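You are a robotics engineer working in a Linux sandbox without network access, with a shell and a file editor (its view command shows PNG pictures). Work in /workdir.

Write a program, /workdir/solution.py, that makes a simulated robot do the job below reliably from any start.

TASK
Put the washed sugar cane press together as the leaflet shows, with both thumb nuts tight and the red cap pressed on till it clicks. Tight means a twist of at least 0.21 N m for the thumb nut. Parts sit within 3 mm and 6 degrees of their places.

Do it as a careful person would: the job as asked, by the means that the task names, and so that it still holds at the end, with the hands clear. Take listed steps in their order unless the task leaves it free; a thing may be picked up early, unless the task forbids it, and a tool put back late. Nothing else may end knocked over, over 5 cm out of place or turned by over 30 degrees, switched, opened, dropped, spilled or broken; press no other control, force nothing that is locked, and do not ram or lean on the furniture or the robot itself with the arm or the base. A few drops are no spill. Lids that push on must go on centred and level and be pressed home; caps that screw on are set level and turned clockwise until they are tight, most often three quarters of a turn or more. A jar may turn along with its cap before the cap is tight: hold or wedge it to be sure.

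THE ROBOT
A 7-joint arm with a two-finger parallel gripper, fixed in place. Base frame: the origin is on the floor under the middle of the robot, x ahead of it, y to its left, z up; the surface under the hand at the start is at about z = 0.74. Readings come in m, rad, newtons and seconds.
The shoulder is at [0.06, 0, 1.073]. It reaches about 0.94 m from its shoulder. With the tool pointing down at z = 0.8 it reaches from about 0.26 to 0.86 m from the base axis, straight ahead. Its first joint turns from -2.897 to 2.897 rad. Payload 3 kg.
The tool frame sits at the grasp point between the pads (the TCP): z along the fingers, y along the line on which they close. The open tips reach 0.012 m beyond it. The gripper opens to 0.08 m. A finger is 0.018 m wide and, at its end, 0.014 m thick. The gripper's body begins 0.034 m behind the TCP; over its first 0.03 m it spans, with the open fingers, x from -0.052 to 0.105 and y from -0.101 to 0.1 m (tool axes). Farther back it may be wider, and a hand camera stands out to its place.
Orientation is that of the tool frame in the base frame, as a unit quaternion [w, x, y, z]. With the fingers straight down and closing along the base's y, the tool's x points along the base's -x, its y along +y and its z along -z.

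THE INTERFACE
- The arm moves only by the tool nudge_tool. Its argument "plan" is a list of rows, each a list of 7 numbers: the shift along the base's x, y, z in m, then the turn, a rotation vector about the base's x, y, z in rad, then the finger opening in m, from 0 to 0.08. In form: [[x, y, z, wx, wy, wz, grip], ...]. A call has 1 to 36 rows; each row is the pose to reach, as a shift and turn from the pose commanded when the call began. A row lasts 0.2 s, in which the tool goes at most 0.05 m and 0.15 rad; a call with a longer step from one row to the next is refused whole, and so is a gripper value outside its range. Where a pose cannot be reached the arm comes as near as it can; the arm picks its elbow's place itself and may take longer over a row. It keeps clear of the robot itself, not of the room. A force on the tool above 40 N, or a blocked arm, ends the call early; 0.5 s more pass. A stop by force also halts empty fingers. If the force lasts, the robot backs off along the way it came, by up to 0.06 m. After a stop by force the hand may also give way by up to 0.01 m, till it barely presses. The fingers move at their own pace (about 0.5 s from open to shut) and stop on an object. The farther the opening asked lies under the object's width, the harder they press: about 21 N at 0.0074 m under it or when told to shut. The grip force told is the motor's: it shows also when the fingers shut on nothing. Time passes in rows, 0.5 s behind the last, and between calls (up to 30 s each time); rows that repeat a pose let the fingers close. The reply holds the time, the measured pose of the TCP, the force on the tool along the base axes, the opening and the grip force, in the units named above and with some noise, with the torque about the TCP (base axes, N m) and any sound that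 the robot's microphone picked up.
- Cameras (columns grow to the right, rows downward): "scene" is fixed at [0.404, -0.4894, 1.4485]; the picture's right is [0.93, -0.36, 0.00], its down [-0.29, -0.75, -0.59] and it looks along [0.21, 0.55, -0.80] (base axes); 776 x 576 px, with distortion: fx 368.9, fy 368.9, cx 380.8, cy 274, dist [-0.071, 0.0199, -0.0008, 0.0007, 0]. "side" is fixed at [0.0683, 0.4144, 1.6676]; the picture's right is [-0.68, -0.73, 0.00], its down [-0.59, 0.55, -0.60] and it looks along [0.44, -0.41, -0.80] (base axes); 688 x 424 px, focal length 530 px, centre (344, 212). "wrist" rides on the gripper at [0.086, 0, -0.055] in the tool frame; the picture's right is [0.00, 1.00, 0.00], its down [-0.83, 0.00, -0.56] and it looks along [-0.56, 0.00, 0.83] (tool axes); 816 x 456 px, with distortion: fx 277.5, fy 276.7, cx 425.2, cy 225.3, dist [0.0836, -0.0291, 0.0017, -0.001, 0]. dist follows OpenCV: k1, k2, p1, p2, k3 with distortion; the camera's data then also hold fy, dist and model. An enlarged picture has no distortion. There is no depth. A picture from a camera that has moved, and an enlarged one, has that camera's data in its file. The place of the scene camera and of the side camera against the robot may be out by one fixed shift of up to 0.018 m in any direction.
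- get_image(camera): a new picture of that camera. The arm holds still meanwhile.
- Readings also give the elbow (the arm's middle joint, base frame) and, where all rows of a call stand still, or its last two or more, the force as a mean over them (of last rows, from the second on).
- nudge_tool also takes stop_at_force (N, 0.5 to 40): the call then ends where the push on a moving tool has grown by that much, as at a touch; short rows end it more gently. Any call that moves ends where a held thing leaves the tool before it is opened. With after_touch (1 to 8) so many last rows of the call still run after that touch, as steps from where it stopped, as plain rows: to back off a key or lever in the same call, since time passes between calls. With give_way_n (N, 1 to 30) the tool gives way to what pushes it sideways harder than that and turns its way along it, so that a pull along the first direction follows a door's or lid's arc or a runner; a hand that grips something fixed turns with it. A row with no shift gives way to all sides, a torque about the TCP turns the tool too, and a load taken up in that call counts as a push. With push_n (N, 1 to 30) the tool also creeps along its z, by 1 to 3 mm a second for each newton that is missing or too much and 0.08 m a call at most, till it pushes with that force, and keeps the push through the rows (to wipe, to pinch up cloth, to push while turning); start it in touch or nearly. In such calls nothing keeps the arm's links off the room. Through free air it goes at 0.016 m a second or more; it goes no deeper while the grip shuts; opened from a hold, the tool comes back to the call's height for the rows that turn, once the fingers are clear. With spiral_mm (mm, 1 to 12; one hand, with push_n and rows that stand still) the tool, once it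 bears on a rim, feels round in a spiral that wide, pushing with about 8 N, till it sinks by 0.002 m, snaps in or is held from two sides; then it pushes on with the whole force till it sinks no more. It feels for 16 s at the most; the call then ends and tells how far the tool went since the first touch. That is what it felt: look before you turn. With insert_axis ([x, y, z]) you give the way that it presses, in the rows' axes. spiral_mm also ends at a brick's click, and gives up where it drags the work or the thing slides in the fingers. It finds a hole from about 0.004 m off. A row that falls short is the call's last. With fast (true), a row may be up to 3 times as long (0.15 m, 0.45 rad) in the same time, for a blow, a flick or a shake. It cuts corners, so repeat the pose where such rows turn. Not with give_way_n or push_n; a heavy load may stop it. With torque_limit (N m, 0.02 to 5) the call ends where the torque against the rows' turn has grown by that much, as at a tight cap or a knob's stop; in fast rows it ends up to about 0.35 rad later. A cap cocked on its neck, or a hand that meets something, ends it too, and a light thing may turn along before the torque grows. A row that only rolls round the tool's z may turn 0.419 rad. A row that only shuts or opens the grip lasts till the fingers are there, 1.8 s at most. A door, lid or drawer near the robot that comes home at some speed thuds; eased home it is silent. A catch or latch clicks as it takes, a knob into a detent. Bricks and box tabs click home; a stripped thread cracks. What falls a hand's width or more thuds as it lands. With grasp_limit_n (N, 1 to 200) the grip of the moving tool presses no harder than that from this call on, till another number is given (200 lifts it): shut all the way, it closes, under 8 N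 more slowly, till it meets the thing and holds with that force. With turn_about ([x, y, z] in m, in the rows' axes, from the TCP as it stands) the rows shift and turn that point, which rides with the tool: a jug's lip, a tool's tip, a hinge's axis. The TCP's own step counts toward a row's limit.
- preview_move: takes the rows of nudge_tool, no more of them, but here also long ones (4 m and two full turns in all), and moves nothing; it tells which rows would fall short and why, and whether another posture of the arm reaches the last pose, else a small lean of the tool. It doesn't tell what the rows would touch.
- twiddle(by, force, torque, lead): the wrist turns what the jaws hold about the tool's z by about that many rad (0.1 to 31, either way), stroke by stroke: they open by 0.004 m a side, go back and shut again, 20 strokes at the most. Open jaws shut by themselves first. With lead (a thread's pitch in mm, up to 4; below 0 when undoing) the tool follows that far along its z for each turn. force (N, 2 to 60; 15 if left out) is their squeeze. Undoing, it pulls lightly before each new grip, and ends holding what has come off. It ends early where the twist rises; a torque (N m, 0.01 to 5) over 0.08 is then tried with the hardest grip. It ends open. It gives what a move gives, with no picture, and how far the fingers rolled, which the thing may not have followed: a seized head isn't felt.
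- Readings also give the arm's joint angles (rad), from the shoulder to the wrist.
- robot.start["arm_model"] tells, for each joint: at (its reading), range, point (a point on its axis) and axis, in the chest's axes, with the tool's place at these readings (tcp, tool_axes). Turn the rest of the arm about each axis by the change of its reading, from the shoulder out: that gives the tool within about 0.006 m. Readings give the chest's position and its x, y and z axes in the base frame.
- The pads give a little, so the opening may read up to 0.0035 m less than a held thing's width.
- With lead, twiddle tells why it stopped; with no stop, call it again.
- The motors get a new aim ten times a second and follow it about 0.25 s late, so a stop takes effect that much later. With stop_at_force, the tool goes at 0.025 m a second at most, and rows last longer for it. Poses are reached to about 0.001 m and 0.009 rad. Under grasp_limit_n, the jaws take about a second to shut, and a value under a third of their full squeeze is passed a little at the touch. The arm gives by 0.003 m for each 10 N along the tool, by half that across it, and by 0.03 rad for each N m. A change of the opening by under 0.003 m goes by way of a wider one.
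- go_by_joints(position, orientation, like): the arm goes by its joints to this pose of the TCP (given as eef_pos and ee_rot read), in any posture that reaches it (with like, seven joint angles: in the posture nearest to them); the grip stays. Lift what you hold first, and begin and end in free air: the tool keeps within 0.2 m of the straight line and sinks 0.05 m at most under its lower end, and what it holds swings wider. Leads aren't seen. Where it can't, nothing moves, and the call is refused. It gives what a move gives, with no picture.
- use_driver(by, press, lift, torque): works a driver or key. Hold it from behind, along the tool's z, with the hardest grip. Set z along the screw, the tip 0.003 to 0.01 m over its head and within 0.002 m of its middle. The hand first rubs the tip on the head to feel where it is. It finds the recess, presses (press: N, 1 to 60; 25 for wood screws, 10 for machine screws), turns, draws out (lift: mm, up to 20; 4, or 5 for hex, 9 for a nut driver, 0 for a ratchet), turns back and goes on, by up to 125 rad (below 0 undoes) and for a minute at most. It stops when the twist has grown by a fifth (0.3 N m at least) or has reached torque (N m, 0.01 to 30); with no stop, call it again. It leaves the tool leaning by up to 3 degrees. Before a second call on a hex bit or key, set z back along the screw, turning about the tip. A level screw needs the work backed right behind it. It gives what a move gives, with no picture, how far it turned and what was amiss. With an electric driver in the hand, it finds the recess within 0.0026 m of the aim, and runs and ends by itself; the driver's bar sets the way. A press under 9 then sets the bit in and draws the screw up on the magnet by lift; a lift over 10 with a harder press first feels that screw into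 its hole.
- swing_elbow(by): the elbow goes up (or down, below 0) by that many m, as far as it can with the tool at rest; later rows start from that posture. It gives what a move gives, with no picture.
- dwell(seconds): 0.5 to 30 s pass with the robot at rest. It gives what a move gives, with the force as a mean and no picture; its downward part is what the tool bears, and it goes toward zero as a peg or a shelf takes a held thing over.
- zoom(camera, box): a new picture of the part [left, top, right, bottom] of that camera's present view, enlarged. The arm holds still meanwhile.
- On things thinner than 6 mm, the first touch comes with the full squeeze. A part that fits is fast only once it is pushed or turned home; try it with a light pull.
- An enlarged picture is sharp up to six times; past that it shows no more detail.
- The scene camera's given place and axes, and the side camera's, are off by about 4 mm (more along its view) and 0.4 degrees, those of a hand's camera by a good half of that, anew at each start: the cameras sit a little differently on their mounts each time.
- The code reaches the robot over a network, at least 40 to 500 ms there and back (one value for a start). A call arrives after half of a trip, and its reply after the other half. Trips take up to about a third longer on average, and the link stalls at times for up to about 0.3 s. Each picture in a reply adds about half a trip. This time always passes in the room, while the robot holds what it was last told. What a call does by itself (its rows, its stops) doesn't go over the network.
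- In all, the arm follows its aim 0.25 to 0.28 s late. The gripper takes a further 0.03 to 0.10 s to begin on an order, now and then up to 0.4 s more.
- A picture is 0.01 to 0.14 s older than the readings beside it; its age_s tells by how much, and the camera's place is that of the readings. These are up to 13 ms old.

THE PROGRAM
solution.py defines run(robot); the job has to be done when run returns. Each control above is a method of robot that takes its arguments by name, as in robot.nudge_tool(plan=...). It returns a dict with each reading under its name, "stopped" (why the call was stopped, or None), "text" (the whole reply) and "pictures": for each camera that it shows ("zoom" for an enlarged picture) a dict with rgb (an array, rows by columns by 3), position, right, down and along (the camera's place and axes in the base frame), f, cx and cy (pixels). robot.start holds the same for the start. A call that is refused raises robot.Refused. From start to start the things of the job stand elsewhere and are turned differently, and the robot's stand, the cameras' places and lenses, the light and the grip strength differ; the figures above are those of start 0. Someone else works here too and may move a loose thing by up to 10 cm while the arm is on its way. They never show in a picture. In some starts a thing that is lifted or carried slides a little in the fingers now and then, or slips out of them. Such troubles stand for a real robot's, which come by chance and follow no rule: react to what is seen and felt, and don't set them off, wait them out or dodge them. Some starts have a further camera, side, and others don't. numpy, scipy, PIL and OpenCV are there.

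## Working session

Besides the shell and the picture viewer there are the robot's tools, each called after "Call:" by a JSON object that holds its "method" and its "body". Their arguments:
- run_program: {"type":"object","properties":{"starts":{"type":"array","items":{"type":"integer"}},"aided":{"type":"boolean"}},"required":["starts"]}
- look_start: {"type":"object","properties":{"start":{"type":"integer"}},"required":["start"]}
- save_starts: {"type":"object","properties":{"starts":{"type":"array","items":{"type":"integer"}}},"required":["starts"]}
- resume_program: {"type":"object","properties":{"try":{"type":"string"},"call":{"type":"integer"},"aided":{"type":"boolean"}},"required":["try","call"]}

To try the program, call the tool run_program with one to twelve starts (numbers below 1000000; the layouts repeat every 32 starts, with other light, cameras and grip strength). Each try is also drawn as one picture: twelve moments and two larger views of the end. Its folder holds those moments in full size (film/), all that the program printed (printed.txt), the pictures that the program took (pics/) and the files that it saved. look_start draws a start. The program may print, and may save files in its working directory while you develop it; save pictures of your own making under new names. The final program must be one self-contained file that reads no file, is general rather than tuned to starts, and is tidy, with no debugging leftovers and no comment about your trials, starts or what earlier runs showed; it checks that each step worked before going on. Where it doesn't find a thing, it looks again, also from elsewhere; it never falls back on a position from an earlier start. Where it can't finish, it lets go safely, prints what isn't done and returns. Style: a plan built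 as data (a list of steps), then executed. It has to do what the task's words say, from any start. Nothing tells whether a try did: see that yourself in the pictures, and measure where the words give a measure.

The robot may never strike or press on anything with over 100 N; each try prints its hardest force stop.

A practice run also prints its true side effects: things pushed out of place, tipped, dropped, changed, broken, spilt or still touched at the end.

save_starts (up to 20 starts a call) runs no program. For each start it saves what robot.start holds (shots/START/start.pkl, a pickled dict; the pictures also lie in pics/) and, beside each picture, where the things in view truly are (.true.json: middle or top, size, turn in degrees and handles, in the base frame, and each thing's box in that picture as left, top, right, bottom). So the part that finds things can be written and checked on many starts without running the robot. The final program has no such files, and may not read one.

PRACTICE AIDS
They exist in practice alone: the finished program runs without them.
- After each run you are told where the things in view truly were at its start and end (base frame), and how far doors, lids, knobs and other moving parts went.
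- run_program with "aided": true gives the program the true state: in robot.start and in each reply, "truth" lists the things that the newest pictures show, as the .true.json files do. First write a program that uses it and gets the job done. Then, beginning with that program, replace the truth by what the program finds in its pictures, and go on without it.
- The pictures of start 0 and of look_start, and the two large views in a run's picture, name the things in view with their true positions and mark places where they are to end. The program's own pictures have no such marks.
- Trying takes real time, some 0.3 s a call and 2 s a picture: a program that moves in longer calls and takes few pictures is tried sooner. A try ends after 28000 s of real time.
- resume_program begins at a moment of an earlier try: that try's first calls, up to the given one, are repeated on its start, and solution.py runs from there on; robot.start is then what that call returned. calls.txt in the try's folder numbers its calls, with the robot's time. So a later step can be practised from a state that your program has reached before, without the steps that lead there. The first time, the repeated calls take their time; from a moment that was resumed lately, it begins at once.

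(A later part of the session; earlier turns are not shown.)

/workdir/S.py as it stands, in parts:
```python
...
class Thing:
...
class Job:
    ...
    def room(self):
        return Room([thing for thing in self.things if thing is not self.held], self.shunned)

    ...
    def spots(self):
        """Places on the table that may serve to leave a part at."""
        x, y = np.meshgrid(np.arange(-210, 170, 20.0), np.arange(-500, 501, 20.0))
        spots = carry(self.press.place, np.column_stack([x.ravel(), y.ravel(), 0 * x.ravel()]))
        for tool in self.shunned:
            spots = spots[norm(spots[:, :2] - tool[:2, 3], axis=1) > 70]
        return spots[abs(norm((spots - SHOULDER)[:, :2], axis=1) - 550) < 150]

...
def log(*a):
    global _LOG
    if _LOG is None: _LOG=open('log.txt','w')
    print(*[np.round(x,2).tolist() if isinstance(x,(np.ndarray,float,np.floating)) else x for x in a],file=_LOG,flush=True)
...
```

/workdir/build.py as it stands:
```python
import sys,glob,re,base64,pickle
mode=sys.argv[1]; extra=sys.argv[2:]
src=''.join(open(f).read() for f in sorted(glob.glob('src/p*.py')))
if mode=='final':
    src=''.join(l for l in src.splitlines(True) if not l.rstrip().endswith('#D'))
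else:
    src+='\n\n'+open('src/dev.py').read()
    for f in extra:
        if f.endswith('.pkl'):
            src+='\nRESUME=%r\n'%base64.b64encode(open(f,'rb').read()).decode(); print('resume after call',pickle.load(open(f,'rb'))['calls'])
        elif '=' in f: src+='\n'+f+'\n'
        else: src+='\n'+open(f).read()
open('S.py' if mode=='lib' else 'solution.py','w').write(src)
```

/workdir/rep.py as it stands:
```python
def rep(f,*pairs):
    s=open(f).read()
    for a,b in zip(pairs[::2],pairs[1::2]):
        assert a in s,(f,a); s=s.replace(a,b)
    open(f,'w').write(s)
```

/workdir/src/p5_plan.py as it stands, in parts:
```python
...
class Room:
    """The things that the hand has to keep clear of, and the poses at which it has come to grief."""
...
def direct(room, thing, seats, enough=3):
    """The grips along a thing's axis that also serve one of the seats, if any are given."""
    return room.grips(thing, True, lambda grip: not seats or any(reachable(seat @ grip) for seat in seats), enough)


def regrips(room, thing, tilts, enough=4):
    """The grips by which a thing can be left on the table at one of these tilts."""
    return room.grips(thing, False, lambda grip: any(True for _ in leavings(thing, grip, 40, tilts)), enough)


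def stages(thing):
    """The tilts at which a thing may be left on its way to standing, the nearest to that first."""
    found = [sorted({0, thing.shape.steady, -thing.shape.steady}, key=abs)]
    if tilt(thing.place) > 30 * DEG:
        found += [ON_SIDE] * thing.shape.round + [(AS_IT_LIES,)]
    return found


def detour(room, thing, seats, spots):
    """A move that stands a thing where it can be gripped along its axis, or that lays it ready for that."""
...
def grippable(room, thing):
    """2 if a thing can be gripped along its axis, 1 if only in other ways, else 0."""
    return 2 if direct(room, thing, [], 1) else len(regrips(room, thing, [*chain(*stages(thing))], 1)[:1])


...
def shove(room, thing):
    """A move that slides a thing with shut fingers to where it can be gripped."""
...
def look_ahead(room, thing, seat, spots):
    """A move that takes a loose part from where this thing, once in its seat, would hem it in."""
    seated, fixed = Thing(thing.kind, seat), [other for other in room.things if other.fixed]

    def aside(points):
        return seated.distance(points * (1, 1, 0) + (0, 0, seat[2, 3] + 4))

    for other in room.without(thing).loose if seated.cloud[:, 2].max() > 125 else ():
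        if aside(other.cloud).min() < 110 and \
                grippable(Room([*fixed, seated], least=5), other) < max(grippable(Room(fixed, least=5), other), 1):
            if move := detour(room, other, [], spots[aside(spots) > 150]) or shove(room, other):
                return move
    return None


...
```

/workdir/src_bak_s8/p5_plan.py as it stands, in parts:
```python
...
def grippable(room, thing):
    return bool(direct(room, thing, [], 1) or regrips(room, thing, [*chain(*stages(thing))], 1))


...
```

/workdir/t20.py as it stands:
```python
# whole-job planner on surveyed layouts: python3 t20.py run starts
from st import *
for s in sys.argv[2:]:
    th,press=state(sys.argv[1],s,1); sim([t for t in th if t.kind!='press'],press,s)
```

```bash
cd /workdir && export OMP_NUM_THREADS=1 OPENBLAS_NUM_THREADS=1 && python3 - <<'E'
from rep import rep
rep('src/p5_plan.py',
'''        if aside(other.cloud).min() < 110 and \\
                grippable(Room([*fixed, seated], least=5), other) < max(grippable(Room(fixed, least=5), other), 1):
            if move := detour(room, other, [], spots[aside(spots) > 150]) or shove(room, other):
                return move
''','''        if aside(other.cloud).min() < 110 and not direct(later, other, [], 1):
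            if move := (detour(room, other, [], spots[aside(spots) > 150])
                        or not grippable(later, other) and shove(room, other)):
                return move
''','''    seated, fixed = Thing(thing.kind, seat), [other for other in room.things if other.fixed]
''','''    seated = Thing(thing.kind, seat)
    later = Room([seated, *(other for other in room.things if other.fixed)], least=5)
''',
'''    """2 if a thing can be gripped along its axis, 1 if only in other ways, else 0."""
    return 2 if direct(room, thing, [], 1) else len(regrips(room, thing, [*chain(*stages(thing))], 1)[:1])
''','''    return bool(direct(room, thing, [], 1) or regrips(room, thing, [*chain(*stages(thing))], 1))
''')
E
python3 build.py lib; (timeout 570 python3 t20.py 021 28 17 21 22 23 24 26 27 29 30 31 45 > tmp/o1.txt 2>&1 & (timeout 130 python3 t20.py 019 16 18 19 20 25; timeout 440 python3 t20.py 018 78 79 64 65 66 68 70 72 74 75 76 ) > tmp/o2.txt 2>&1; wait); cat tmp/o1.txt tmp/o2.txt | cut -c1-330
```

```text
28 t23 BLOCKER gear r591 tilt0>0 lean4,2>4,0 z14 c4 t1; BLOCKER nut r647 tilt0>0 lean1,9>0,-9 z17 c5 t6; BLOCKER cap r490 tilt0>0 lean8,-5>0,-9 z17 c4 t7; no nut; BLOCKER cap r440 tilt0>0 lean0,0>0,0 z14 c1 t1
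17 t12 BLOCKER gear r492 tilt0>0 lean1,-9>2,-9 z17 c5 t2
21 t10 BLOCKER gear r671 tilt0>0 lean0,-4>0,4 z20 c7 t1; BLOCKER nut r461 tilt0>0 lean1,-4>1,-4 z14 c3 t3
22 t13 BLOCKER nut r589 tilt0>0 lean14,-3>5,-14 z17 c5 t4; plate tight 6.6 off 30 open 18
23 t10 BLOCKER nut r637 tilt0>0 lean-2,9>-4,8 z17 c7 t2; short roller r760 tilt90>90 lean-7,-6>-2,9 z48 c2 t2; short roller r685 tilt90>0 lean8,-39>-7,-49 z65 c5 t1
24 t19 BLOCKER nut r616 tilt0>0 lean28,9>27,11 z27 c14 t11; BLOCKER crank r482 tilt0>0 lean0,0>0,0 z45 c1 t0
26 t19 BLOCKER gear r705 tilt0>0 lean0,0>0,0 z17 c6 t1; BLOCKER nut r626 tilt0>0 lean29,7>28,8 z27 c10 t10; BLOCKER nut r665 tilt0>0 lean4,1>1,-4 z14 c2 t2; plate tight 7.2 off -15 open 5
27 t44 SHOVE 45 bushing r452 tilt0>0 lean0,0>0,0 z34 c4 t30; short roller r821 tilt90>90 lean-13,-26>1,29 z32 c5 t1; short roller r675 tilt90>0 lean-2,-39>-2,-49 z99 c4 t1; long roller r720 tilt90>0 lean-23,-32>-5,-49 z67 c5 t1; BLOCKER gear r619 tilt0>0 lean4,0>1,-4 z14 c2 t1
29 t17 BLOCKER cap r596 tilt0>0 lean0,0>0,0 z14 c2 t3; cap r535 tilt0>0 lean9,1>0,-9 z17 c3 t7
30 t10 plate r578 tilt0>0 lean14,-3>0,-14 z20 c12 t2
31 t23 BLOCKER cap r504 tilt0>0 lean-13,-42>-14,-42 z20 c15 t6
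45 t22 BLOCKER cap r390 tilt0>0 lean1,-9>4,-8 z17 c5 t8; cap tight 8.7 off 0 open 18
16 t7 BLOCKER crank r603 tilt0>0 lean0,0>0,0 z45 c1 t0
18 t18 bushing r532 tilt0>0 lean9,1>4,-8 z28 c5 t9; BLOCKER crank r465 tilt0>0 lean0,0>0,0 z45 c1 t0; BLOCKER gear r652 tilt0>0 lean0,14>0,14 z17 c4 t1
19 t10 BLOCKER cap r374 tilt0>0 lean0,-4>1,-4 z14 c2 t2
20 t8 gear tight 8.1 off 0 open 18
25 t12 short roller r824 tilt90>90 lean-15,-27>-5,29 z30 c7 t3; short roller r653 tilt90>0 lean7,-39>8,-49 z99 c6 t1
78 t10 BLOCKER short roller r809 tilt0>0 lean2,-9>0,-9 z99 c2 t2
79 t6 short roller r740 tilt90>90 lean0,0>0,0 z32 c2 t1; short roller r549 tilt90>0 lean-26,29>7,-49 z99 c4 t0
64 t14 BLOCKER nut r435 tilt0>0 lean0,-4>1,-4 z17 c6 t7; short roller r804 tilt90>90 lean-20,-21>-8,28 z32 c5 t1; short roller r692 tilt90>0 lean4,-40>-3,-49 z67 c7 t1
65 t11 bushing tight 5.6 off 0 open 8; BLOCKER gear r658 tilt0>0 lean0,4>2,-4 z14 c3 t1
66 t16 BLOCKER nut r471 tilt0>0 lean9,-1>0,-9 z17 c5 t4; BLOCKER crank r454 tilt0>0 lean0,0>0,0 z45 c1 t1
68 t9 
70 t8 
72 t15 BLOCKER crank r481 tilt0>0 lean0,0>0,0 z45 c1 t0; BLOCKER gear r705 tilt0>0 lean0,0>0,0 z14 c4 t1; BLOCKER cap r476 tilt0>0 lean2,-4>1,-4 z14 c3 t4; BLOCKER nut r610 tilt0>0 lean0,0>0,0 z14 c2 t2
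74 t10 BLOCKER short roller r581 tilt90>90 lean0,0>0,0 z32 c2 t2; short roller r523 tilt90>0 lean0,-39>0,-49 z99 c4 t1
75 t22 BLOCKER plate r635 tilt0>0 lean3,24>-3,24 z19 c-7 t14; BLOCKER short roller r543 tilt90>0 lean-25,38>35,27 z54 c15 t1
76 t14 BLOCKER nut r646 tilt0>0 lean1,9>0,-9 z17 c5 t5; BLOCKER crank r451 tilt0>0 lean0,0>0,0 z45 c1 t0; long roller r758 tilt90>90 lean-3,-9>7,-6 z48 c2 t1; long roller r463 tilt90>0 lean-29,27>-3,-49 z102 c5 t0
```

```bash
cd /workdir && sed -i 's/spots\[aside(spots) > 150\]/spots[aside(spots) > 190]/' src/p5_plan.py && cat scen_slip.py build.py summ.py; ls runs | sed 's/_start/ /' | awk '{a[$1]=a[$1]" "$2} END{for(k in a) print k":"a[k]}' | sort
```

```text
_call = Arm.call
def _slippy(self, control, **a):
    job = _STATE['job']
    if 'rng' not in _STATE:
        seed = int(abs(self.robot.start['eef_pos'][0]) * 1e5 + abs(self.robot.start['eef_pos'][1]) * 1e4) + SALT
        _STATE['rng'] = rng = np.random.default_rng(seed); _STATE['lifts'] = 0
        _STATE['drops'] = {int(rng.integers(1, 5)), int(rng.integers(5, 19))}; log('DROPS', _STATE['drops'])
    if control == 'nudge_tool' and job.held and len(a['plan']) > 7 and 'stop_at_force' not in a and _STATE.get('was') is not job.hold and _STATE.get('fresh'):
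        _STATE['lifts'] += 1; _STATE['fresh'] = False
        if _STATE['lifts'] in _STATE['drops']:
            n = len(a['plan']); cut = int(min(n - 1, 30) * _STATE['rng'].uniform(0.15, 1) ** 0.6)
            rows = [list(r) for r in (a['plan'] + [a['plan'][-1]] * 6)[:cut + 2]]
            rows += [list(rows[-1]) for _ in range(4)]
            for r in rows[cut:cut + 3]: r[6] = min(0.08, self.gap / 1000 + 0.03)
            _call(self, control, plan=rows); log('DROP', job.held.kind, cut, n, (inv(job.press.place) @ job.load)[:3, 3])
            self.aim = self.tool
            return 'the held thing left the tool'
    if not job.held: _STATE['fresh'] = True
    return _call(self, control, **a)
Arm.call = _slippy
import sys,glob,re,base64,pickle
mode=sys.argv[1]; extra=sys.argv[2:]
src=''.join(open(f).read() for f in sorted(glob.glob('src/p*.py')))
if mode=='final':
    src=''.join(l for l in src.splitlines(True) if not l.rstrip().endswith('#D'))
else:
    src+='\n\n'+open('src/dev.py').read()
    for f in extra:
        if f.endswith('.pkl'):
            src+='\nRESUME=%r\n'%base64.b64encode(open(f,'rb').read()).decode(); print('resume after call',pickle.load(open(f,'rb'))['calls'])
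        elif '=' in f: src+='\n'+f+'\n'
        else: src+='\n'+open(f).read()
open('S.py' if mode=='lib' else 'solution.py','w').write(src)
import sys,glob,re
for d in sorted(glob.glob(f'runs/{sys.argv[1]}_start*'),key=lambda d:int(d.split('start')[1])):
    L=open(d+'/log.txt').read().splitlines(); step=''; o=[]
    for l in L:
        if l.startswith('STEP'): step=l.split()[1]
        if l.startswith('TROUBLE'): o.append('[%s]%s'%(step,l[8:].replace('the ','')))
        if l.startswith('DROP '): o.append('DROP'+l.split('[')[1][:-1].replace(' ',''))
        m=re.search(r'passed its limit at (\d+)',l)
        if m: o.append('[%s]STOP%s'%(step,m.group(1)))
        if 'leant on' in l: o.append('[%s]LEANT'%step)
    G=[int(x) for l in L for x in re.findall(r' G(\d+) ',l)]
    tw=''.join('T' if 'asked for' in l else '.' for l in L if ' tw ' in l)
    ck=[float(l.split()[2]) for l in L if re.match(r' +fit\d+ check',l)]
    print(d.split('start')[1],'L%d'%(int(d.split('start')[1])%32),'last',step,'G%s'%(sorted(G)[len(G)//2] if G else '-'),tw,'minchk %.2f'%min(ck or [0]),'moves',sum(l.startswith(' grip') and not l.endswith('False') for l in L)//2,'|','; '.join(o),'|',(open(d+"/printed.txt").read().strip().splitlines() or [""])[-1][:60])
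001: 0
003: 0
004: 0
005: 0
006: 0
007: 0
008: 1
009: 0 10 11 12 15 2
010: 10 14 15 2 3 5 7 9
011: 7
012: 7
013: 7
014: 0 14 7
015: 0 1 10 11 12 14 15 2 3 5 7 9
016: 13 33 34 35 37 39 4 41 46 47 6 8
017: 32 33 36 37 38 40 43 45
018: 64 65 66 68 70 72 74 75 76 77 78 79
019: 16 17 18 19 20 21 22 23 24 25 26 27
020: 24 27
021: 17 21 22 23 24 26 27 28 29 30 31 45
```

```bash
cd /workdir && python3 build.py dev SALT=11 MAXT=12 scen_slip.py && python3 -m py_compile solution.py
```

```text
(no output)
```

Call:
{"method": "run_program", "body": {"starts": [96,97,98,99,101,104,106,107,108,111,60,54], "aided": true}}

```text
start 96: the program ran to its end; ended at 1680 s after 483 calls; force stops 0; side effects: none; picture: runs/022_start96/film.png
truly, at the start (base frame, m): juice strainer middle [0.532, -0.345, 0.751], turned -131.0 degrees; bronze bushing middle [0.7, 0.006, 0.751], turned -61.0 degrees; bronze bushing middle [0.558, -0.431, 0.751], turned -84.0 degrees; bronze bushing middle [0.39, -0.034, 0.751], turned 98.0 degrees; short roller middle [0.385, 0.284, 0.793], turned -67.0 degrees; short roller middle [0.832, 0.341, 0.762], turned 70.0 degrees; long roller middle [0.731, 0.094, 0.802], turned -6.0 degrees; top plate middle [0.545, 0.226, 0.746], turned -85.0 degrees; gear middle [0.446, -0.219, 0.747], turned -126.0 degrees; gear middle [0.715, -0.128, 0.747], turned -83.0 degrees; gear middle [0.561, -0.206, 0.747], turned 155.0 degrees; crank middle [0.475, 0.212, 0.771], turned -87.0 degrees; thumb nut middle [0.395, 0.103, 0.746], turned 48.0 degrees; thumb nut middle [0.49, -0.075, 0.746], turned -147.0 degrees; crank cap middle [0.437, -0.351, 0.748], turned 73.0 degrees
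truly, at the end (base frame, m): juice strainer middle [0.54, -0.02, 0.792], turned -132.0 degrees; bronze bushing middle [0.594, -0.02, 0.793], turned -23.0 degrees; bronze bushing middle [0.627, -0.056, 0.793], turned 29.0 degrees; bronze bushing middle [0.626, 0.016, 0.793], turned 125.0 degrees; short roller middle [0.626, 0.016, 0.839], turned -96.0 degrees; short roller middle [0.627, -0.056, 0.839], turned 36.0 degrees; long roller middle [0.594, -0.02, 0.849], turned 29.0 degrees; top plate middle [0.61, -0.019, 0.867], turned 90.0 degrees; gear middle [0.627, -0.056, 0.88], turned 159.0 degrees; gear middle [0.594, -0.02, 0.88], turned -151.0 degrees; gear middle [0.626, 0.016, 0.88], turned 141.0 degrees; crank middle [0.552, -0.043, 0.916], turned -151.0 degrees; thumb nut middle [0.61, 0.068, 0.879], turned -20.0 degrees; thumb nut middle [0.61, -0.108, 0.879], turned 168.0 degrees; crank cap middle [0.594, -0.02, 0.91], turned 103.0 degrees; leaflet middle [0.889, -0.099, 0.873], turned -85.0 degrees
bushing: the bushing slipped out of the fingers
short roller: something lies where the short roller was to be left
plate: the plate slipped out of the fingers
The press is put together.

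start 97: the program ran to its end; ended at 1350 s after 449 calls; force stops 0; side effects: none; picture: runs/022_start97/film.png
truly, at the start (base frame, m): juice strainer middle [0.666, -0.039, 0.751], turned -176.0 degrees; bronze bushing middle [0.803, 0.311, 0.751], turned 78.0 degrees; bronze bushing middle [0.503, 0.209, 0.751], turned -119.0 degrees; bronze bushing middle [0.356, 0.316, 0.751], turned 30.0 degrees; short roller middle [0.051, 0.625, 0.793], turned 124.0 degrees; short roller middle [0.293, 0.293, 0.793], turned 138.0 degrees; long roller middle [0.477, 0.556, 0.802], turned -146.0 degrees; top plate middle [0.104, 0.461, 0.746], turned 138.0 degrees; gear middle [0.559, 0.433, 0.747], turned 111.0 degrees; gear middle [0.654, 0.238, 0.747], turned 178.0 degrees; gear middle [0.569, 0.135, 0.747], turned 29.0 degrees; crank middle [0.225, 0.53, 0.771], turned 122.0 degrees; thumb nut middle [0.717, 0.097, 0.746], turned -60.0 degrees; thumb nut middle [0.424, 0.14, 0.746], turned -5.0 degrees; crank cap middle [0.479, 0.094, 0.748], turned -33.0 degrees
truly, at the end (base frame, m): juice strainer middle [0.431, 0.333, 0.792], turned -159.0 degrees; bronze bushing middle [0.518, 0.368, 0.793], turned -63.0 degrees; bronze bushing middle [0.467, 0.419, 0.793], turned -96.0 degrees; bronze bushing middle [0.469, 0.371, 0.793], turned 63.0 degrees; short roller middle [0.517, 0.368, 0.839], turned 81.0 degrees; short roller middle [0.467, 0.419, 0.839], turned -176.0 degrees; long roller middle [0.47, 0.371, 0.849], turned -106.0 degrees; top plate middle [0.481, 0.382, 0.867], turned -45.0 degrees; gear middle [0.518, 0.368, 0.88], turned 144.0 degrees; gear middle [0.47, 0.371, 0.88], turned -166.0 degrees; gear middle [0.467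, 0.419, 0.88], turned 66.0 degrees; crank middle [0.456, 0.324, 0.916], turned -106.0 degrees; thumb nut middle [0.543, 0.32, 0.879], turned -81.0 degrees; thumb nut middle [0.419, 0.444, 0.879], turned -2.0 degrees; crank cap middle [0.469, 0.371, 0.91], turned -13.0 degrees; leaflet middle [0.694, 0.57, 0.873], turned -43.0 degrees
strainer: the fingers did not close on the strainer
bushing: the bushing slipped out of the fingers
short roller: the gear slipped out of the fingers
The press is put together.

start 98: the program ran to its end; ended at 1463 s after 490 calls; force stops 0; side effects: none; picture: runs/022_start98/film.png
truly, at the start (base frame, m): juice strainer middle [0.596, 0.09, 0.751], turned -123.0 degrees; bronze bushing middle [0.304, -0.045, 0.751], turned 116.0 degrees; bronze bushing middle [0.638, -0.012, 0.751], turned 152.0 degrees; bronze bushing middle [0.59, 0.157, 0.751], turned 83.0 degrees; short roller middle [0.661, 0.501, 0.793], turned -50.0 degrees; short roller middle [0.638, 0.375, 0.793], turned -103.0 degrees; long roller middle [0.371, 0.499, 0.802], turned -84.0 degrees; top plate middle [0.443, 0.469, 0.746], turned -90.0 degrees; gear middle [0.58, -0.116, 0.747], turned 143.0 degrees; gear middle [0.454, -0.17, 0.747], turned -30.0 degrees; gear middle [0.355, 0.121, 0.747], turned 40.0 degrees; crank middle [0.336, 0.33, 0.771], turned 170.0 degrees; thumb nut middle [0.524, 0.083, 0.746], turned -36.0 degrees; thumb nut middle [0.429, 0.03, 0.746], turned -122.0 degrees; crank cap middle [0.73, -0.116, 0.748], turned 53.0 degrees
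truly, at the end (base frame, m): juice strainer middle [0.439, 0.23, 0.792], turned 118.0 degrees; bronze bushing middle [0.526, 0.194, 0.793], turned -164.0 degrees; bronze bushing middle [0.526, 0.266, 0.793], turned -170.0 degrees; bronze bushing middle [0.494, 0.23, 0.793], turned 144.0 degrees; short roller middle [0.526, 0.194, 0.839], turned -54.0 degrees; short roller middle [0.526, 0.265, 0.839], turned -126.0 degrees; long roller middle [0.494, 0.23, 0.848], turned -89.0 degrees; top plate middle [0.51, 0.229, 0.867], turned -90.0 degrees; gear middle [0.526, 0.265, 0.88], turned 171.0 degrees; gear middle [0.526, 0.194, 0.88], turned 69.0 degrees; gear middle [0.494, 0.23, 0.88], turned -30.0 degrees; crank middle [0.453, 0.205, 0.916], turned -149.0 degrees; thumb nut middle [0.51, 0.142, 0.879], turned -159.0 degrees; thumb nut middle [0.51, 0.318, 0.879], turned -168.0 degrees; crank cap middle [0.494, 0.23, 0.91], turned 113.0 degrees; leaflet middle [0.793, 0.141, 0.873], turned -86.0 degrees
bushing: the fingers did not close on the bushing
bushing: the bushing slipped out of the fingers
plate: the crank slipped out of the fingers
The press is put together.

start 99: the program ran to its end; ended at 1396 s after 436 calls; force stops 0; side effects: none; picture: runs/022_start99/film.png
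truly, at the start (base frame, m): juice strainer middle [0.726, 0.096, 0.751], turned -155.0 degrees; bronze bushing middle [0.677, -0.013, 0.751], turned -166.0 degrees; bronze bushing middle [0.784, 0.335, 0.751], turned 22.0 degrees; bronze bushing middle [0.701, 0.314, 0.751], turned 44.0 degrees; short roller middle [0.381, 0.302, 0.793], turned -103.0 degrees; short roller middle [0.482, 0.688, 0.793], turned -166.0 degrees; long roller middle [0.232, 0.391, 0.802], turned -164.0 degrees; top plate middle [0.316, 0.502, 0.746], turned -42.0 degrees; gear middle [0.82, 0.202, 0.747], turned -105.0 degrees; gear middle [0.647, 0.16, 0.747], turned 34.0 degrees; gear middle [0.516, 0.525, 0.747], turned -170.0 degrees; crank middle [0.242, 0.472, 0.771], turned -45.0 degrees; thumb nut middle [0.549, 0.116, 0.746], turned 48.0 degrees; thumb nut middle [0.447, 0.243, 0.746], turned 93.0 degrees; crank cap middle [0.618, 0.066, 0.748], turned -107.0 degrees
truly, at the end (base frame, m): juice strainer middle [0.502, 0.332, 0.792], turned -166.0 degrees; bronze bushing middle [0.538, 0.419, 0.793], turned -97.0 degrees; bronze bushing middle [0.589, 0.368, 0.793], turned 115.0 degrees; bronze bushing middle [0.54, 0.371, 0.793], turned -24.0 degrees; short roller middle [0.538, 0.419, 0.839], turned -81.0 degrees; short roller middle [0.589, 0.368, 0.839], turned 176.0 degrees; long roller middle [0.54, 0.371, 0.849], turned -163.0 degrees; top plate middle [0.551, 0.382, 0.867], turned -45.0 degrees; gear middle [0.589, 0.368, 0.88], turned 174.0 degrees; gear middle [0.54, 0.371, 0.88], turned 17.0 degrees; gear middle [0.538, 0.419, 0.88], turned 35.0 degrees; crank middle [0.529, 0.324, 0.916], turned -103.0 degrees; thumb nut middle [0.614, 0.32, 0.879], turned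 155.0 degrees; thumb nut middle [0.489, 0.444, 0.879], turned 94.0 degrees; crank cap middle [0.54, 0.371, 0.91], turned -118.0 degrees; leaflet middle [0.787, 0.557, 0.873], turned -42.0 degrees
bushing: the bushing slipped out of the fingers
crank: the crank slipped out of the fingers
The press is put together.

start 101: the program crashed; ended at 2161 s after 698 calls; force stops 0; side effects: none; picture: runs/022_start101/film.png
truly, at the start (base frame, m): juice strainer middle [0.487, -0.146, 0.751], turned 137.0 degrees; bronze bushing middle [0.615, -0.381, 0.751], turned 167.0 degrees; bronze bushing middle [0.559, -0.469, 0.751], turned 68.0 degrees; bronze bushing middle [0.485, -0.374, 0.751], turned 93.0 degrees; short roller middle [0.466, 0.209, 0.793], turned -39.0 degrees; short roller middle [0.555, 0.348, 0.793], turned -126.0 degrees; long roller middle [0.495, -0.012, 0.802], turned 47.0 degrees; top plate middle [0.654, 0.197, 0.746], turned -91.0 degrees; gear middle [0.83, -0.165, 0.747], turned 53.0 degrees; gear middle [0.817, -0.424, 0.747], turned 165.0 degrees; gear middle [0.646, -0.238, 0.747], turned 42.0 degrees; crank middle [0.557, 0.202, 0.771], turned -77.0 degrees; thumb nut middle [0.586, -0.131, 0.746], turned 164.0 degrees; thumb nut middle [0.771, -0.499, 0.746], turned 39.0 degrees; crank cap middle [0.565, -0.371, 0.748], turned -71.0 degrees
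truly, at the end (base frame, m): juice strainer middle [0.64, -0.07, 0.792], turned 45.0 degrees; bronze bushing middle [0.694, -0.07, 0.793], turned 123.0 degrees; bronze bushing middle [0.727, -0.106, 0.793], turned 179.0 degrees; bronze bushing middle [0.727, -0.034, 0.793], turned 162.0 degrees; short roller middle [0.727, -0.034, 0.839], turned -39.0 degrees; short roller middle [0.727, -0.106, 0.839], turned -170.0 degrees; long roller middle [0.694, -0.07, 0.848], turned 92.0 degrees; top plate middle [0.71, -0.07, 0.867], turned -90.0 degrees; gear middle [0.91, -0.157, 0.747], turned 24.0 degrees; gear middle [0.817, -0.424, 0.747], turned 165.0 degrees; gear middle [0.694, -0.07, 0.88], turned -30.0 degrees; crank middle [0.557, 0.202, 0.771], turned -77.0 degrees; thumb nut middle [0.71, 0.018, 0.879], turned 130.0 degrees; thumb nut middle [0.71, -0.158, 0.879], turned 56.0 degrees; crank cap middle [0.565, -0.371, 0.748], turned -71.0 degrees; leaflet middle [1.021, -0.007, 0.873], turned -85.0 degrees
strainer: the strainer slipped out of the fingers
gear: the gear slipped out of the fingers
gear: the hand finds no way to grip the gear
gear: the hand finds no way to grip the gear
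gear: the hand finds no way to grip the gear
gear: the hand finds no way to grip the gear
gear: the hand finds no way to grip the gear
gear: the hand finds no way to grip the gear
gear: the hand finds no way to grip the gear
gear: the hand finds no way to grip the gear
gear: the hand finds no way to grip the gear
gear: the hand finds no way to grip the gear
gear: the hand finds no way to grip the gear
too many troubles

start 104: the program crashed; ended at 2914 s after 824 calls; force stops 1, the hardest at 40 N; side effects: press crank on the floor; picture: runs/022_start104/film.png
truly, at the start (base frame, m): juice strainer middle [0.773, -0.465, 0.751], turned 169.0 degrees; bronze bushing middle [0.467, -0.158, 0.751], turned 103.0 degrees; bronze bushing middle [0.579, -0.346, 0.751], turned -162.0 degrees; bronze bushing middle [0.484, -0.328, 0.751], turned 143.0 degrees; short roller middle [0.772, 0.01, 0.793], turned 52.0 degrees; short roller middle [0.82, 0.15, 0.793], turned -122.0 degrees; long roller middle [0.427, 0.178, 0.802], turned -53.0 degrees; top plate middle [0.556, 0.244, 0.746], turned -78.0 degrees; gear middle [0.682, -0.311, 0.747], turned 15.0 degrees; gear middle [0.498, -0.444, 0.747], turned -99.0 degrees; gear middle [0.756, -0.114, 0.747], turned -7.0 degrees; crank middle [0.489, -0.073, 0.771], turned -174.0 degrees; thumb nut middle [0.607, -0.271, 0.746], turned 144.0 degrees; thumb nut middle [0.628, -0.625, 0.746], turned -4.0 degrees; crank cap middle [0.516, -0.136, 0.748], turned -124.0 degrees
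truly, at the end (base frame, m): juice strainer middle [0.59, -0.119, 0.792], turned 160.0 degrees; bronze bushing middle [0.643, -0.12, 0.793], turned 157.0 degrees; bronze bushing middle [0.676, -0.083, 0.793], turned -87.0 degrees; bronze bushing middle [0.677, -0.156, 0.793], turned -115.0 degrees; short roller middle [0.676, -0.084, 0.839], turned 78.0 degrees; short roller middle [0.677, -0.156, 0.839], turned -114.0 degrees; long roller middle [0.643, -0.12, 0.848], turned -148.0 degrees; top plate middle [0.66, -0.12, 0.867], turned -90.0 degrees; gear middle [0.643, -0.12, 0.88], turned -150.0 degrees; gear middle [0.677, -0.156, 0.88], turned 9.0 degrees; gear middle [0.676, -0.083, 0.88], turned -160.0 degrees; crank middle [-0.014, -0.259, 0.036], turned -69.0 degrees; thumb nut middle [0.66, -0.032, 0.879], turned -169.0 degrees; thumb nut middle [0.66, -0.208, 0.879], turned -15.0 degrees; crank cap middle [0.45, -0.381, 0.748], turned -174.0 degrees; leaflet middle [0.933, -0.132, 0.873], turned -94.0 degrees
bushing: the bushing slipped out of the fingers
plate: the plate did not go in
nut: the nut slipped out of the fingers
crank: the fingers did not close on the crank
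crank: no crank was found
crank: the hand finds no way to grip the crank
crank: the hand finds no way to grip the crank
crank: the hand finds no way to grip the crank
crank: the hand finds no way to grip the crank
crank: the hand finds no way to grip the crank
crank: the fingers did not close on the crank
crank: the hand finds no way to grip the crank
crank: the hand finds no way to grip the crank
too many troubles

start 106: the program crashed; ended at 1699 s after 562 calls; force stops 0; side effects: none; picture: runs/022_start106/film.png
truly, at the start (base frame, m): juice strainer middle [0.452, 0.131, 0.751], turned 38.0 degrees; bronze bushing middle [0.723, 0.23, 0.751], turned 27.0 degrees; bronze bushing middle [0.631, -0.115, 0.751], turned -22.0 degrees; bronze bushing middle [0.541, -0.016, 0.751], turned 128.0 degrees; short roller middle [0.287, 0.308, 0.793], turned 3.0 degrees; short roller middle [0.424, 0.452, 0.762], turned 53.0 degrees; long roller middle [0.369, 0.249, 0.802], turned 2.0 degrees; top plate middle [0.188, 0.48, 0.746], turned -60.0 degrees; gear middle [0.662, 0.179, 0.747], turned 161.0 degrees; gear middle [0.808, -0.058, 0.747], turned 123.0 degrees; gear middle [0.708, 0.024, 0.747], turned -25.0 degrees; crank middle [0.159, 0.337, 0.771], turned -22.0 degrees; thumb nut middle [0.624, -0.029, 0.746], turned -144.0 degrees; thumb nut middle [0.608, 0.134, 0.746], turned 146.0 degrees; crank cap middle [0.643, 0.058, 0.748], turned -106.0 degrees
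truly, at the end (base frame, m): juice strainer middle [0.431, 0.262, 0.792], turned 28.0 degrees; bronze bushing middle [0.469, 0.3, 0.793], turned 171.0 degrees; bronze bushing middle [0.518, 0.298, 0.793], turned 89.0 degrees; bronze bushing middle [0.467, 0.349, 0.793], turned -154.0 degrees; short roller middle [0.517, 0.298, 0.839], turned -5.0 degrees; short roller middle [0.519, 0.47, 0.763], turned -25.0 degrees; long roller middle [0.467, 0.349, 0.848], turned 25.0 degrees; top plate middle [0.188, 0.48, 0.746], turned -60.0 degrees; gear middle [0.662, 0.179, 0.747], turned 161.0 degrees; gear middle [0.808, -0.058, 0.747], turned 123.0 degrees; gear middle [0.708, 0.024, 0.747], turned -25.0 degrees; crank middle [0.159, 0.337, 0.771], turned -22.0 degrees; thumb nut middle [0.624, -0.029, 0.746], turned -144.0 degrees; thumb nut middle [0.608, 0.134, 0.746], turned 146.0 degrees; crank cap middle [0.643, 0.058, 0.748], turned -106.0 degrees; paper cup carton middle [1.032, 0.226, 0.825], turned -48.0 degrees
bushing: the bushing slipped out of the fingers
short roller: the fingers did not close on the short roller
long roller: no long roller was found
long roller: the long roller is not where it was seen
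long roller: no long roller was found
long roller: no long roller was found
long roller: no long roller was found
long roller: no long roller was found
long roller: no long roller was found
long roller: no long roller was found
long roller: no long roller was found
long roller: no long roller was found
long roller: no long roller was found
too many troubles

start 107: the program ran to its end; ended at 1524 s after 501 calls; force stops 0; side effects: none; picture: runs/022_start107/film.png
truly, at the start (base frame, m): juice strainer middle [0.714, 0.233, 0.751], turned -39.0 degrees; bronze bushing middle [0.327, 0.158, 0.751], turned -72.0 degrees; bronze bushing middle [0.624, 0.269, 0.751], turned 164.0 degrees; bronze bushing middle [0.558, 0.26, 0.751], turned -44.0 degrees; short roller middle [0.213, 0.362, 0.793], turned 55.0 degrees; short roller middle [0.316, 0.522, 0.764], turned -166.0 degrees; long roller middle [0.225, 0.732, 0.802], turned -138.0 degrees; top plate middle [0.494, 0.464, 0.746], turned 145.0 degrees; gear middle [0.554, 0.175, 0.747], turned 41.0 degrees; gear middle [0.734, 0.061, 0.747], turned -36.0 degrees; gear middle [0.507, 0.032, 0.747], turned 157.0 degrees; crank middle [0.113, 0.521, 0.771], turned 106.0 degrees; thumb nut middle [0.244, 0.233, 0.746], turned -109.0 degrees; thumb nut middle [0.451, 0.125, 0.746], turned 107.0 degrees; crank cap middle [0.636, 0.102, 0.748], turned -88.0 degrees; roller holder middle [0.21, 0.63, 0.75], turned -47.0 degrees
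truly, at the end (base frame, m): juice strainer middle [0.361, 0.333, 0.792], turned -50.0 degrees; bronze bushing middle [0.327, 0.158, 0.751], turned -72.0 degrees; bronze bushing middle [0.624, 0.269, 0.751], turned 164.0 degrees; bronze bushing middle [0.4, 0.342, 0.792], turned -2.0 degrees; short roller middle [0.213, 0.362, 0.793], turned 55.0 degrees; short roller middle [0.316, 0.522, 0.764], turned -166.0 degrees; long roller middle [0.225, 0.732, 0.802], turned -138.0 degrees; top plate middle [0.494, 0.464, 0.746], turned 145.0 degrees; gear middle [0.554, 0.175, 0.747], turned 41.0 degrees; gear middle [0.734, 0.061, 0.747], turned -36.0 degrees; gear middle [0.507, 0.032, 0.747], turned 157.0 degrees; crank middle [0.113, 0.521, 0.771], turned 106.0 degrees; thumb nut middle [0.244, 0.233, 0.746], turned -109.0 degrees; thumb nut middle [0.451, 0.125, 0.746], turned 107.0 degrees; crank cap middle [0.636, 0.102, 0.748], turned -88.0 degrees
bushing: the bushing slipped out of the fingers
bushing: the hand finds no way to grip the bushing
bushing: the hand finds no way to grip the bushing
bushing: the hand finds no way to grip the bushing
bushing: the hand finds no way to grip the bushing
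bushing: the hand finds no way to grip the bushing
bushing: the hand finds no way to grip the bushing
bushing: the hand finds no way to grip the bushing
bushing: the hand finds no way to grip the bushing
bushing: the hand finds no way to grip the bushing
bushing: the hand finds no way to grip the bushing
bushing: the hand finds no way to grip the bushing
Giving up: the bushing could not be fitted. Not done: bushing, bushing, bushing, short roller, short roller, long roller, plate, nut, nut, gear, gear, gear, crank, cap.

start 108: the program ran to its end; ended at 1496 s after 520 calls; force stops 0; side effects: none; picture: runs/022_start108/film.png
truly, at the start (base frame, m): juice strainer middle [0.578, 0.166, 0.751], turned -122.0 degrees; bronze bushing middle [0.651, 0.302, 0.751], turned 172.0 degrees; bronze bushing middle [0.479, 0.21, 0.751], turned -111.0 degrees; bronze bushing middle [0.347, 0.2, 0.751], turned 168.0 degrees; short roller middle [0.402, 0.719, 0.793], turned -126.0 degrees; short roller middle [0.256, 0.444, 0.793], turned -158.0 degrees; long roller middle [0.26, 0.793, 0.762], turned 147.0 degrees; top plate middle [0.133, 0.571, 0.746], turned -23.0 degrees; gear middle [0.734, 0.213, 0.747], turned 27.0 degrees; gear middle [0.42, 0.149, 0.747], turned -8.0 degrees; gear middle [0.873, 0.112, 0.747], turned 82.0 degrees; crank middle [0.314, 0.32, 0.771], turned -103.0 degrees; thumb nut middle [0.607, 0.344, 0.746], turned 31.0 degrees; thumb nut middle [0.716, 0.086, 0.746], turned -42.0 degrees; crank cap middle [0.65, 0.193, 0.748], turned -58.0 degrees
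truly, at the end (base frame, m): juice strainer middle [0.431, 0.333, 0.792], turned -162.0 degrees; bronze bushing middle [0.467, 0.419, 0.793], turned 151.0 degrees; bronze bushing middle [0.469, 0.371, 0.793], turned -95.0 degrees; bronze bushing middle [0.518, 0.368, 0.793], turned -170.0 degrees; short roller middle [0.517, 0.368, 0.839], turned -123.0 degrees; short roller middle [0.467, 0.419, 0.839], turned -144.0 degrees; long roller middle [0.469, 0.371, 0.849], turned -103.0 degrees; top plate middle [0.481, 0.382, 0.867], turned -45.0 degrees; gear middle [0.467, 0.419, 0.88], turned 96.0 degrees; gear middle [0.47, 0.371, 0.88], turned 75.0 degrees; gear middle [0.517, 0.368, 0.88], turned -6.0 degrees; crank middle [0.459, 0.324, 0.916], turned -102.0 degrees; thumb nut middle [0.418, 0.444, 0.879], turned 93.0 degrees; thumb nut middle [0.543, 0.32, 0.879], turned 20.0 degrees; crank cap middle [0.47, 0.371, 0.91], turned -97.0 degrees; leaflet middle [0.729, 0.513, 0.873], turned -34.0 degrees
bushing: the bushing slipped out of the fingers
nut: the nut slipped out of the fingers
The press is put together.

start 111: the program ran to its end; ended at 1522 s after 468 calls; force stops 0; side effects: none; picture: runs/022_start111/film.png
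truly, at the start (base frame, m): juice strainer middle [0.556, -0.231, 0.751], turned 3.0 degrees; bronze bushing middle [0.728, -0.167, 0.751], turned 100.0 degrees; bronze bushing middle [0.571, -0.331, 0.751], turned -84.0 degrees; bronze bushing middle [0.62, -0.371, 0.751], turned 128.0 degrees; short roller middle [0.442, -0.014, 0.793], turned 24.0 degrees; short roller middle [0.824, 0.212, 0.762], turned 95.0 degrees; long roller middle [0.725, 0.036, 0.802], turned -2.0 degrees; top plate middle [0.566, 0.238, 0.746], turned -81.0 degrees; gear middle [0.51, -0.445, 0.747], turned 80.0 degrees; gear middle [0.742, -0.352, 0.747], turned 49.0 degrees; gear middle [0.43, -0.123, 0.747], turned -157.0 degrees; crank middle [0.451, 0.202, 0.771], turned 132.0 degrees; thumb nut middle [0.367, -0.21, 0.746], turned -179.0 degrees; thumb nut middle [0.558, -0.554, 0.746], turned -121.0 degrees; crank cap middle [0.369, -0.287, 0.748], turned 121.0 degrees
truly, at the end (base frame, m): juice strainer middle [0.54, -0.07, 0.792], turned -87.0 degrees; bronze bushing middle [0.594, -0.07, 0.793], turned 119.0 degrees; bronze bushing middle [0.626, -0.034, 0.793], turned -3.0 degrees; bronze bushing middle [0.657, -0.308, 0.752], turned -41.0 degrees; short roller middle [0.442, -0.014, 0.793], turned 24.0 degrees; short roller middle [0.824, 0.212, 0.762], turned 95.0 degrees; long roller middle [0.725, 0.036, 0.802], turned -2.0 degrees; top plate middle [0.566, 0.238, 0.746], turned -81.0 degrees; gear middle [0.51, -0.445, 0.747], turned 80.0 degrees; gear middle [0.742, -0.352, 0.747], turned 49.0 degrees; gear middle [0.43, -0.123, 0.747], turned -157.0 degrees; crank middle [0.451, 0.202, 0.771], turned 132.0 degrees; thumb nut middle [0.367, -0.21, 0.746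], turned -179.0 degrees; thumb nut middle [0.558, -0.554, 0.746], turned -121.0 degrees; crank cap middle [0.369, -0.287, 0.748], turned 121.0 degrees; paper cup carton middle [0.94, -0.52, 0.825], turned -93.0 degrees
bushing: the fingers did not close on the bushing
bushing: the bushing slipped out of the fingers
bushing: the bushing slipped out of the fingers
bushing: the bushing is not where it was seen
bushing: what looked like a bushing is a nut
bushing: what looked like a bushing is a nut
bushing: no bushing was found
bushing: no bushing was found
bushing: no bushing was found
bushing: no bushing was found
bushing: no bushing was found
bushing: no bushing was found
Giving up: the bushing could not be fitted. Not done: bushing, short roller, short roller, long roller, plate, nut, nut, gear, gear, gear, crank, cap.

start 60: the program ran to its end; ended at 2105 s after 665 calls; force stops 0; side effects: none; picture: runs/022_start60/film.png
truly, at the start (base frame, m): juice strainer middle [0.72, 0.268, 0.751], turned 136.0 degrees; bronze bushing middle [0.578, 0.447, 0.751], turned 122.0 degrees; bronze bushing middle [0.49, 0.144, 0.751], turned -99.0 degrees; bronze bushing middle [0.418, 0.195, 0.751], turned 5.0 degrees; short roller middle [0.184, 0.515, 0.793], turned -84.0 degrees; short roller middle [0.451, 0.544, 0.793], turned -52.0 degrees; long roller middle [0.315, 0.474, 0.802], turned -61.0 degrees; top plate middle [0.268, 0.35, 0.746], turned -60.0 degrees; gear middle [0.783, 0.188, 0.747], turned 132.0 degrees; gear middle [0.69, 0.059, 0.747], turned -1.0 degrees; gear middle [0.587, 0.269, 0.747], turned -106.0 degrees; crank middle [0.095, 0.468, 0.771], turned -79.0 degrees; thumb nut middle [0.641, -0.016, 0.746], turned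 11.0 degrees; thumb nut middle [0.607, 0.346, 0.746], turned 146.0 degrees; crank cap middle [0.498, 0.22, 0.748], turned 42.0 degrees
truly, at the end (base frame, m): juice strainer middle [0.432, 0.333, 0.792], turned 117.0 degrees; bronze bushing middle [0.469, 0.37, 0.793], turned 169.0 degrees; bronze bushing middle [0.518, 0.368, 0.793], turned -15.0 degrees; bronze bushing middle [0.467, 0.419, 0.793], turned -105.0 degrees; short roller middle [0.518, 0.368, 0.839], turned -125.0 degrees; short roller middle [0.468, 0.419, 0.839], turned -51.0 degrees; long roller middle [0.47, 0.37, 0.849], turned -44.0 degrees; top plate middle [0.481, 0.382, 0.867], turned -45.0 degrees; gear middle [0.468, 0.419, 0.88], turned -174.0 degrees; gear middle [0.518, 0.368, 0.88], turned 114.0 degrees; gear middle [0.47, 0.371, 0.88], turned -104.0 degrees; crank middle [0.458, 0.324, 0.916], turned -104.0 degrees; thumb nut middle [0.543, 0.32, 0.879], turned 95.0 degrees; thumb nut middle [0.419, 0.444, 0.879], turned -86.0 degrees; crank cap middle [0.47, 0.371, 0.91], turned 44.0 degrees; leaflet middle [0.708, 0.58, 0.873], turned -47.0 degrees
bushing: the bushing slipped out of the fingers
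bushing: the bushing slipped out of the fingers
short roller: the gear slipped out of the fingers
plate: the plate slipped out of the fingers
nut: the nut slipped out of the fingers
The press is put together.

start 54: the program ran to its end; ended at 1910 s after 674 calls; force stops 0; side effects: none; picture: runs/022_start54/film.png
truly, at the start (base frame, m): juice strainer middle [0.628, 0.184, 0.751], turned -153.0 degrees; bronze bushing middle [0.43, 0.238, 0.751], turned 143.0 degrees; bronze bushing middle [0.421, 0.399, 0.751], turned 146.0 degrees; bronze bushing middle [0.474, 0.192, 0.751], turned -56.0 degrees; short roller middle [0.284, 0.84, 0.793], turned 68.0 degrees; short roller middle [0.091, 0.682, 0.793], turned -24.0 degrees; long roller middle [0.033, 0.761, 0.802], turned -135.0 degrees; top plate middle [0.096, 0.561, 0.746], turned -135.0 degrees; gear middle [0.73, 0.232, 0.747], turned 178.0 degrees; gear middle [0.632, 0.37, 0.747], turned 129.0 degrees; gear middle [0.352, 0.206, 0.747], turned -112.0 degrees; crank middle [-0.024, 0.605, 0.771], turned 40.0 degrees; thumb nut middle [0.548, 0.446, 0.746], turned -174.0 degrees; thumb nut middle [0.455, 0.437, 0.746], turned 118.0 degrees; crank cap middle [0.673, 0.292, 0.748], turned -143.0 degrees
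truly, at the end (base frame, m): juice strainer middle [0.29, 0.474, 0.792], turned -160.0 degrees; bronze bushing middle [0.328, 0.513, 0.793], turned -110.0 degrees; bronze bushing middle [0.376, 0.51, 0.793], turned 10.0 degrees; bronze bushing middle [0.326, 0.561, 0.793], turned -7.0 degrees; short roller middle [0.376, 0.51, 0.839], turned 51.0 degrees; short roller middle [0.326, 0.561, 0.839], turned -25.0 degrees; long roller middle [0.328, 0.513, 0.849], turned -104.0 degrees; top plate middle [0.339, 0.524, 0.867], turned -45.0 degrees; gear middle [0.376, 0.51, 0.88], turned -126.0 degrees; gear middle [0.325, 0.561, 0.88], turned 155.0 degrees; gear middle [0.328, 0.513, 0.88], turned -45.0 degrees; crank middle [0.315, 0.466, 0.916], turned -105.0 degrees; thumb nut middle [0.277, 0.586, 0.879], turned -124.0 degrees; thumb nut middle [0.401, 0.461, 0.879], turned -14.0 degrees; crank cap middle [0.328, 0.513, 0.91], turned 177.0 degrees; leaflet middle [0.572, 0.71, 0.873], turned -45.0 degrees
strainer: the strainer slipped out of the fingers
bushing: the bushing slipped out of the fingers
bushing: the bushing is not where it was seen
bushing: no bushing was found
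bushing: the bushing slipped out of the fingers
gear: the gear slipped out of the fingers
The press is put together.
```

```bash
cd /workdir
cat > lg.sh <<'E'
#!/bin/bash
# lg.sh run_start from_pattern to_pattern : log without plain moves
awk "/$2/,/$3/" runs/$1/log.txt | grep -v "skew" | grep -v "^   #.* nu [0-9]* (.*q[-0-9.,]* $" | grep -v " sw by" | cut -c1-${4:-200}
E
chmod +x lg.sh; ./lg.sh 022_start106 '^STEP 4' '^STEP 6' 330; grep -m1 found runs/022_start106/log.txt
```

```text
STEP 4 short roller (16.3, 36.0) after call 212 real 761
 grip short roller (406.6 465.8 22.3 roll 89.5 lean 0.0,0.0) [0.0, 0.0, 32.0] 63 1.96 (-20.9 518.1 22.3 yaw -143.4 tilt 90.0)
  fit13 inspect 0.76 d [0.53, 0.66, 0.0] rot [-0.0, -0.0, -0.8] (381.6 485.8 22.3 yaw -37.9 tilt 90.0)
   rivals short roller 0.76 long roller 0.74
 grip short roller (406.8 466.1 22.3 roll 88.7 lean 0.0,0.0) [0.0, 0.0, 32.0] 63 1.94 (-20.9 518.1 22.3 yaw -143.4 tilt 90.0)
   #216 t549 nu 3 stop_=8 (405.7 466.1 59.2 roll 88.9 lean -0.1,-0.0) w62.6 F1,-0,-0.6 T-0.01,0.01,0.02 q0.5,0.5,-1.2 
   #218 t552 nu 10 stop_=6 (406.3 466.5 23.2 roll 88.9 lean -0.1,-0.0) w62.6 F1,-1,0.0 T0.01,-0.01,0.00 q0.5,0.4,-1.2 
TROUBLE the fingers did not close on the short roller
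  found carton 1030,225; leaflet 560,489 L; holder 266,575; plate 187,480; crank 114,355; gear 706,24; gear 806,-57; gear 660,178; cap 642,58; nut 622,-28; nut 606,134; short r 286,308; short r 367,249
 grip short roller (368.0 249.2 99.0 roll 55.9 lean 0.0,-0.0) [0.0, 0.0, 99.0] 29 1.06 False
  fit14 inspect 0.73 d [0.71, -0.05, 0.0] rot [0.0, 0.0, -0.0] (368.7 249.1 0.0 yaw 44.9 tilt 0.0)
   rivals short roller 0.73 long roller 0.74
 grip short roller (368.7 249.1 99.0 roll 56.0 lean 0.0,-0.0) [0.0, 0.0, 99.0] 29 1.07 False
   #247 t629 nu 2 stop_=8 (368.9 249.6 122.7 roll 56.0 lean 0.2,0.1) w29.0 F0,0,-0.2 T0.01,0.01,0.02 q0.0,0.7,-1.0 
   #248 t630 nu 6 stop_=6 (368.5 249.4 99.1 roll 56.0 lean 0.2,0.1) w29.0 F-0,0,0.2 T0.04,0.02,-0.03 q0.0,0.6,-0.9 
   twins 0.78
  fit15 hold 0.78 d [0.2, 0.33, -2.13] rot [-0.1, 0.5, 0.0] 
   #253 t638 nu 3 stop_=10 (466.5 349.6 163.5 roll 74.5 lean 0.9,-0.2) w11.0 G44 F-0,-0,-4.5 T-0.01,-0.03,-0.02 q0.1,0.7,-1.1 
   #258 t646 nu 16 stop_=8 (468.4 348.6 145.5 roll 74.7 lean 1.0,-0.1) w11.0 G44 F0,1,-1.8 T0.00,0.02,0.03 q0.1,0.6,-1.1 stopped in row 16: force
 height 48.44 46
  fit16 check 0.76 d [1.33, 0.29, -0.21] rot [-0.0, -0.0, 0.0] 
STEP 5 short roller (16.3, -36.0) after call 261 real 892
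 grip short roller (286.2 308.4 99.0 roll 41.1 lean 0.0,-0.0) [0.0, 0.0, 99.0] 29 1.02 False
  fit17 inspect 0.79 d [0.35, -0.34, 0.0] rot [0.0, 0.0, -0.0] (286.5 308.1 0.0 yaw 44.9 tilt 0.0)
   rivals short roller 0.79 long roller 0.68
 grip short roller (286.5 308.1 99.0 roll 41.2 lean 0.0,-0.0) [0.0, 0.0, 99.0] 29 1.02 False
   #266 t657 nu 2 stop_=8 (285.4 307.1 124.2 roll 41.1 lean 0.0,0.1) w28.7 F-1,0,-0.1 T-0.01,-0.02,-0.01 q0.1,0.8,-0.8 
   #269 t662 nu 7 stop_=6 (287.5 307.9 98.4 roll 41.2 lean -0.1,0.1) w28.7 F1,0,0.1 T-0.02,0.04,-0.02 q0.1,0.8,-0.6 
   twins 0.77
  fit18 hold 0.77 d [0.53, 0.24, 0.03] rot [-0.0, 0.3, -0.0] 
   #274 t669 nu 3 stop_=10 (518.9 297.2 164.9 roll 52.1 lean -0.1,-0.1) w10.9 G44 F0,1,-3.5 T-0.01,0.01,-0.02 q-0.1,0.7,-0.7 
   #277 t676 nu 16 stop_=8 (517.0 298.2 144.3 roll 51.9 lean -0.2,-0.2) w10.9 G44 F0,-0,-1.8 T-0.01,-0.01,-0.01 q-0.1,0.6,-0.7 stopped in row 16: force
 height 45.77 46
  fit19 check 0.79 d [0.12, 0.94, 0.27] rot [0.1, -0.1, -0.0] 
STEP 6 long roller (-16.1, 0.0) after call 280 real 919
  found carton 1031,226; leaflet 561,490 L; holder 266,575; plate 188,480; crank 114,356; gear 807,-58; gear 706,24; gear 660,178; cap 642,58; bushing 539,-15; bushing 722,230; bushing 630,-114; nut 622,-27; nut 607,134; straine 451,132; short r 287,307; short r 381,485 L; long ro 368,249
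```

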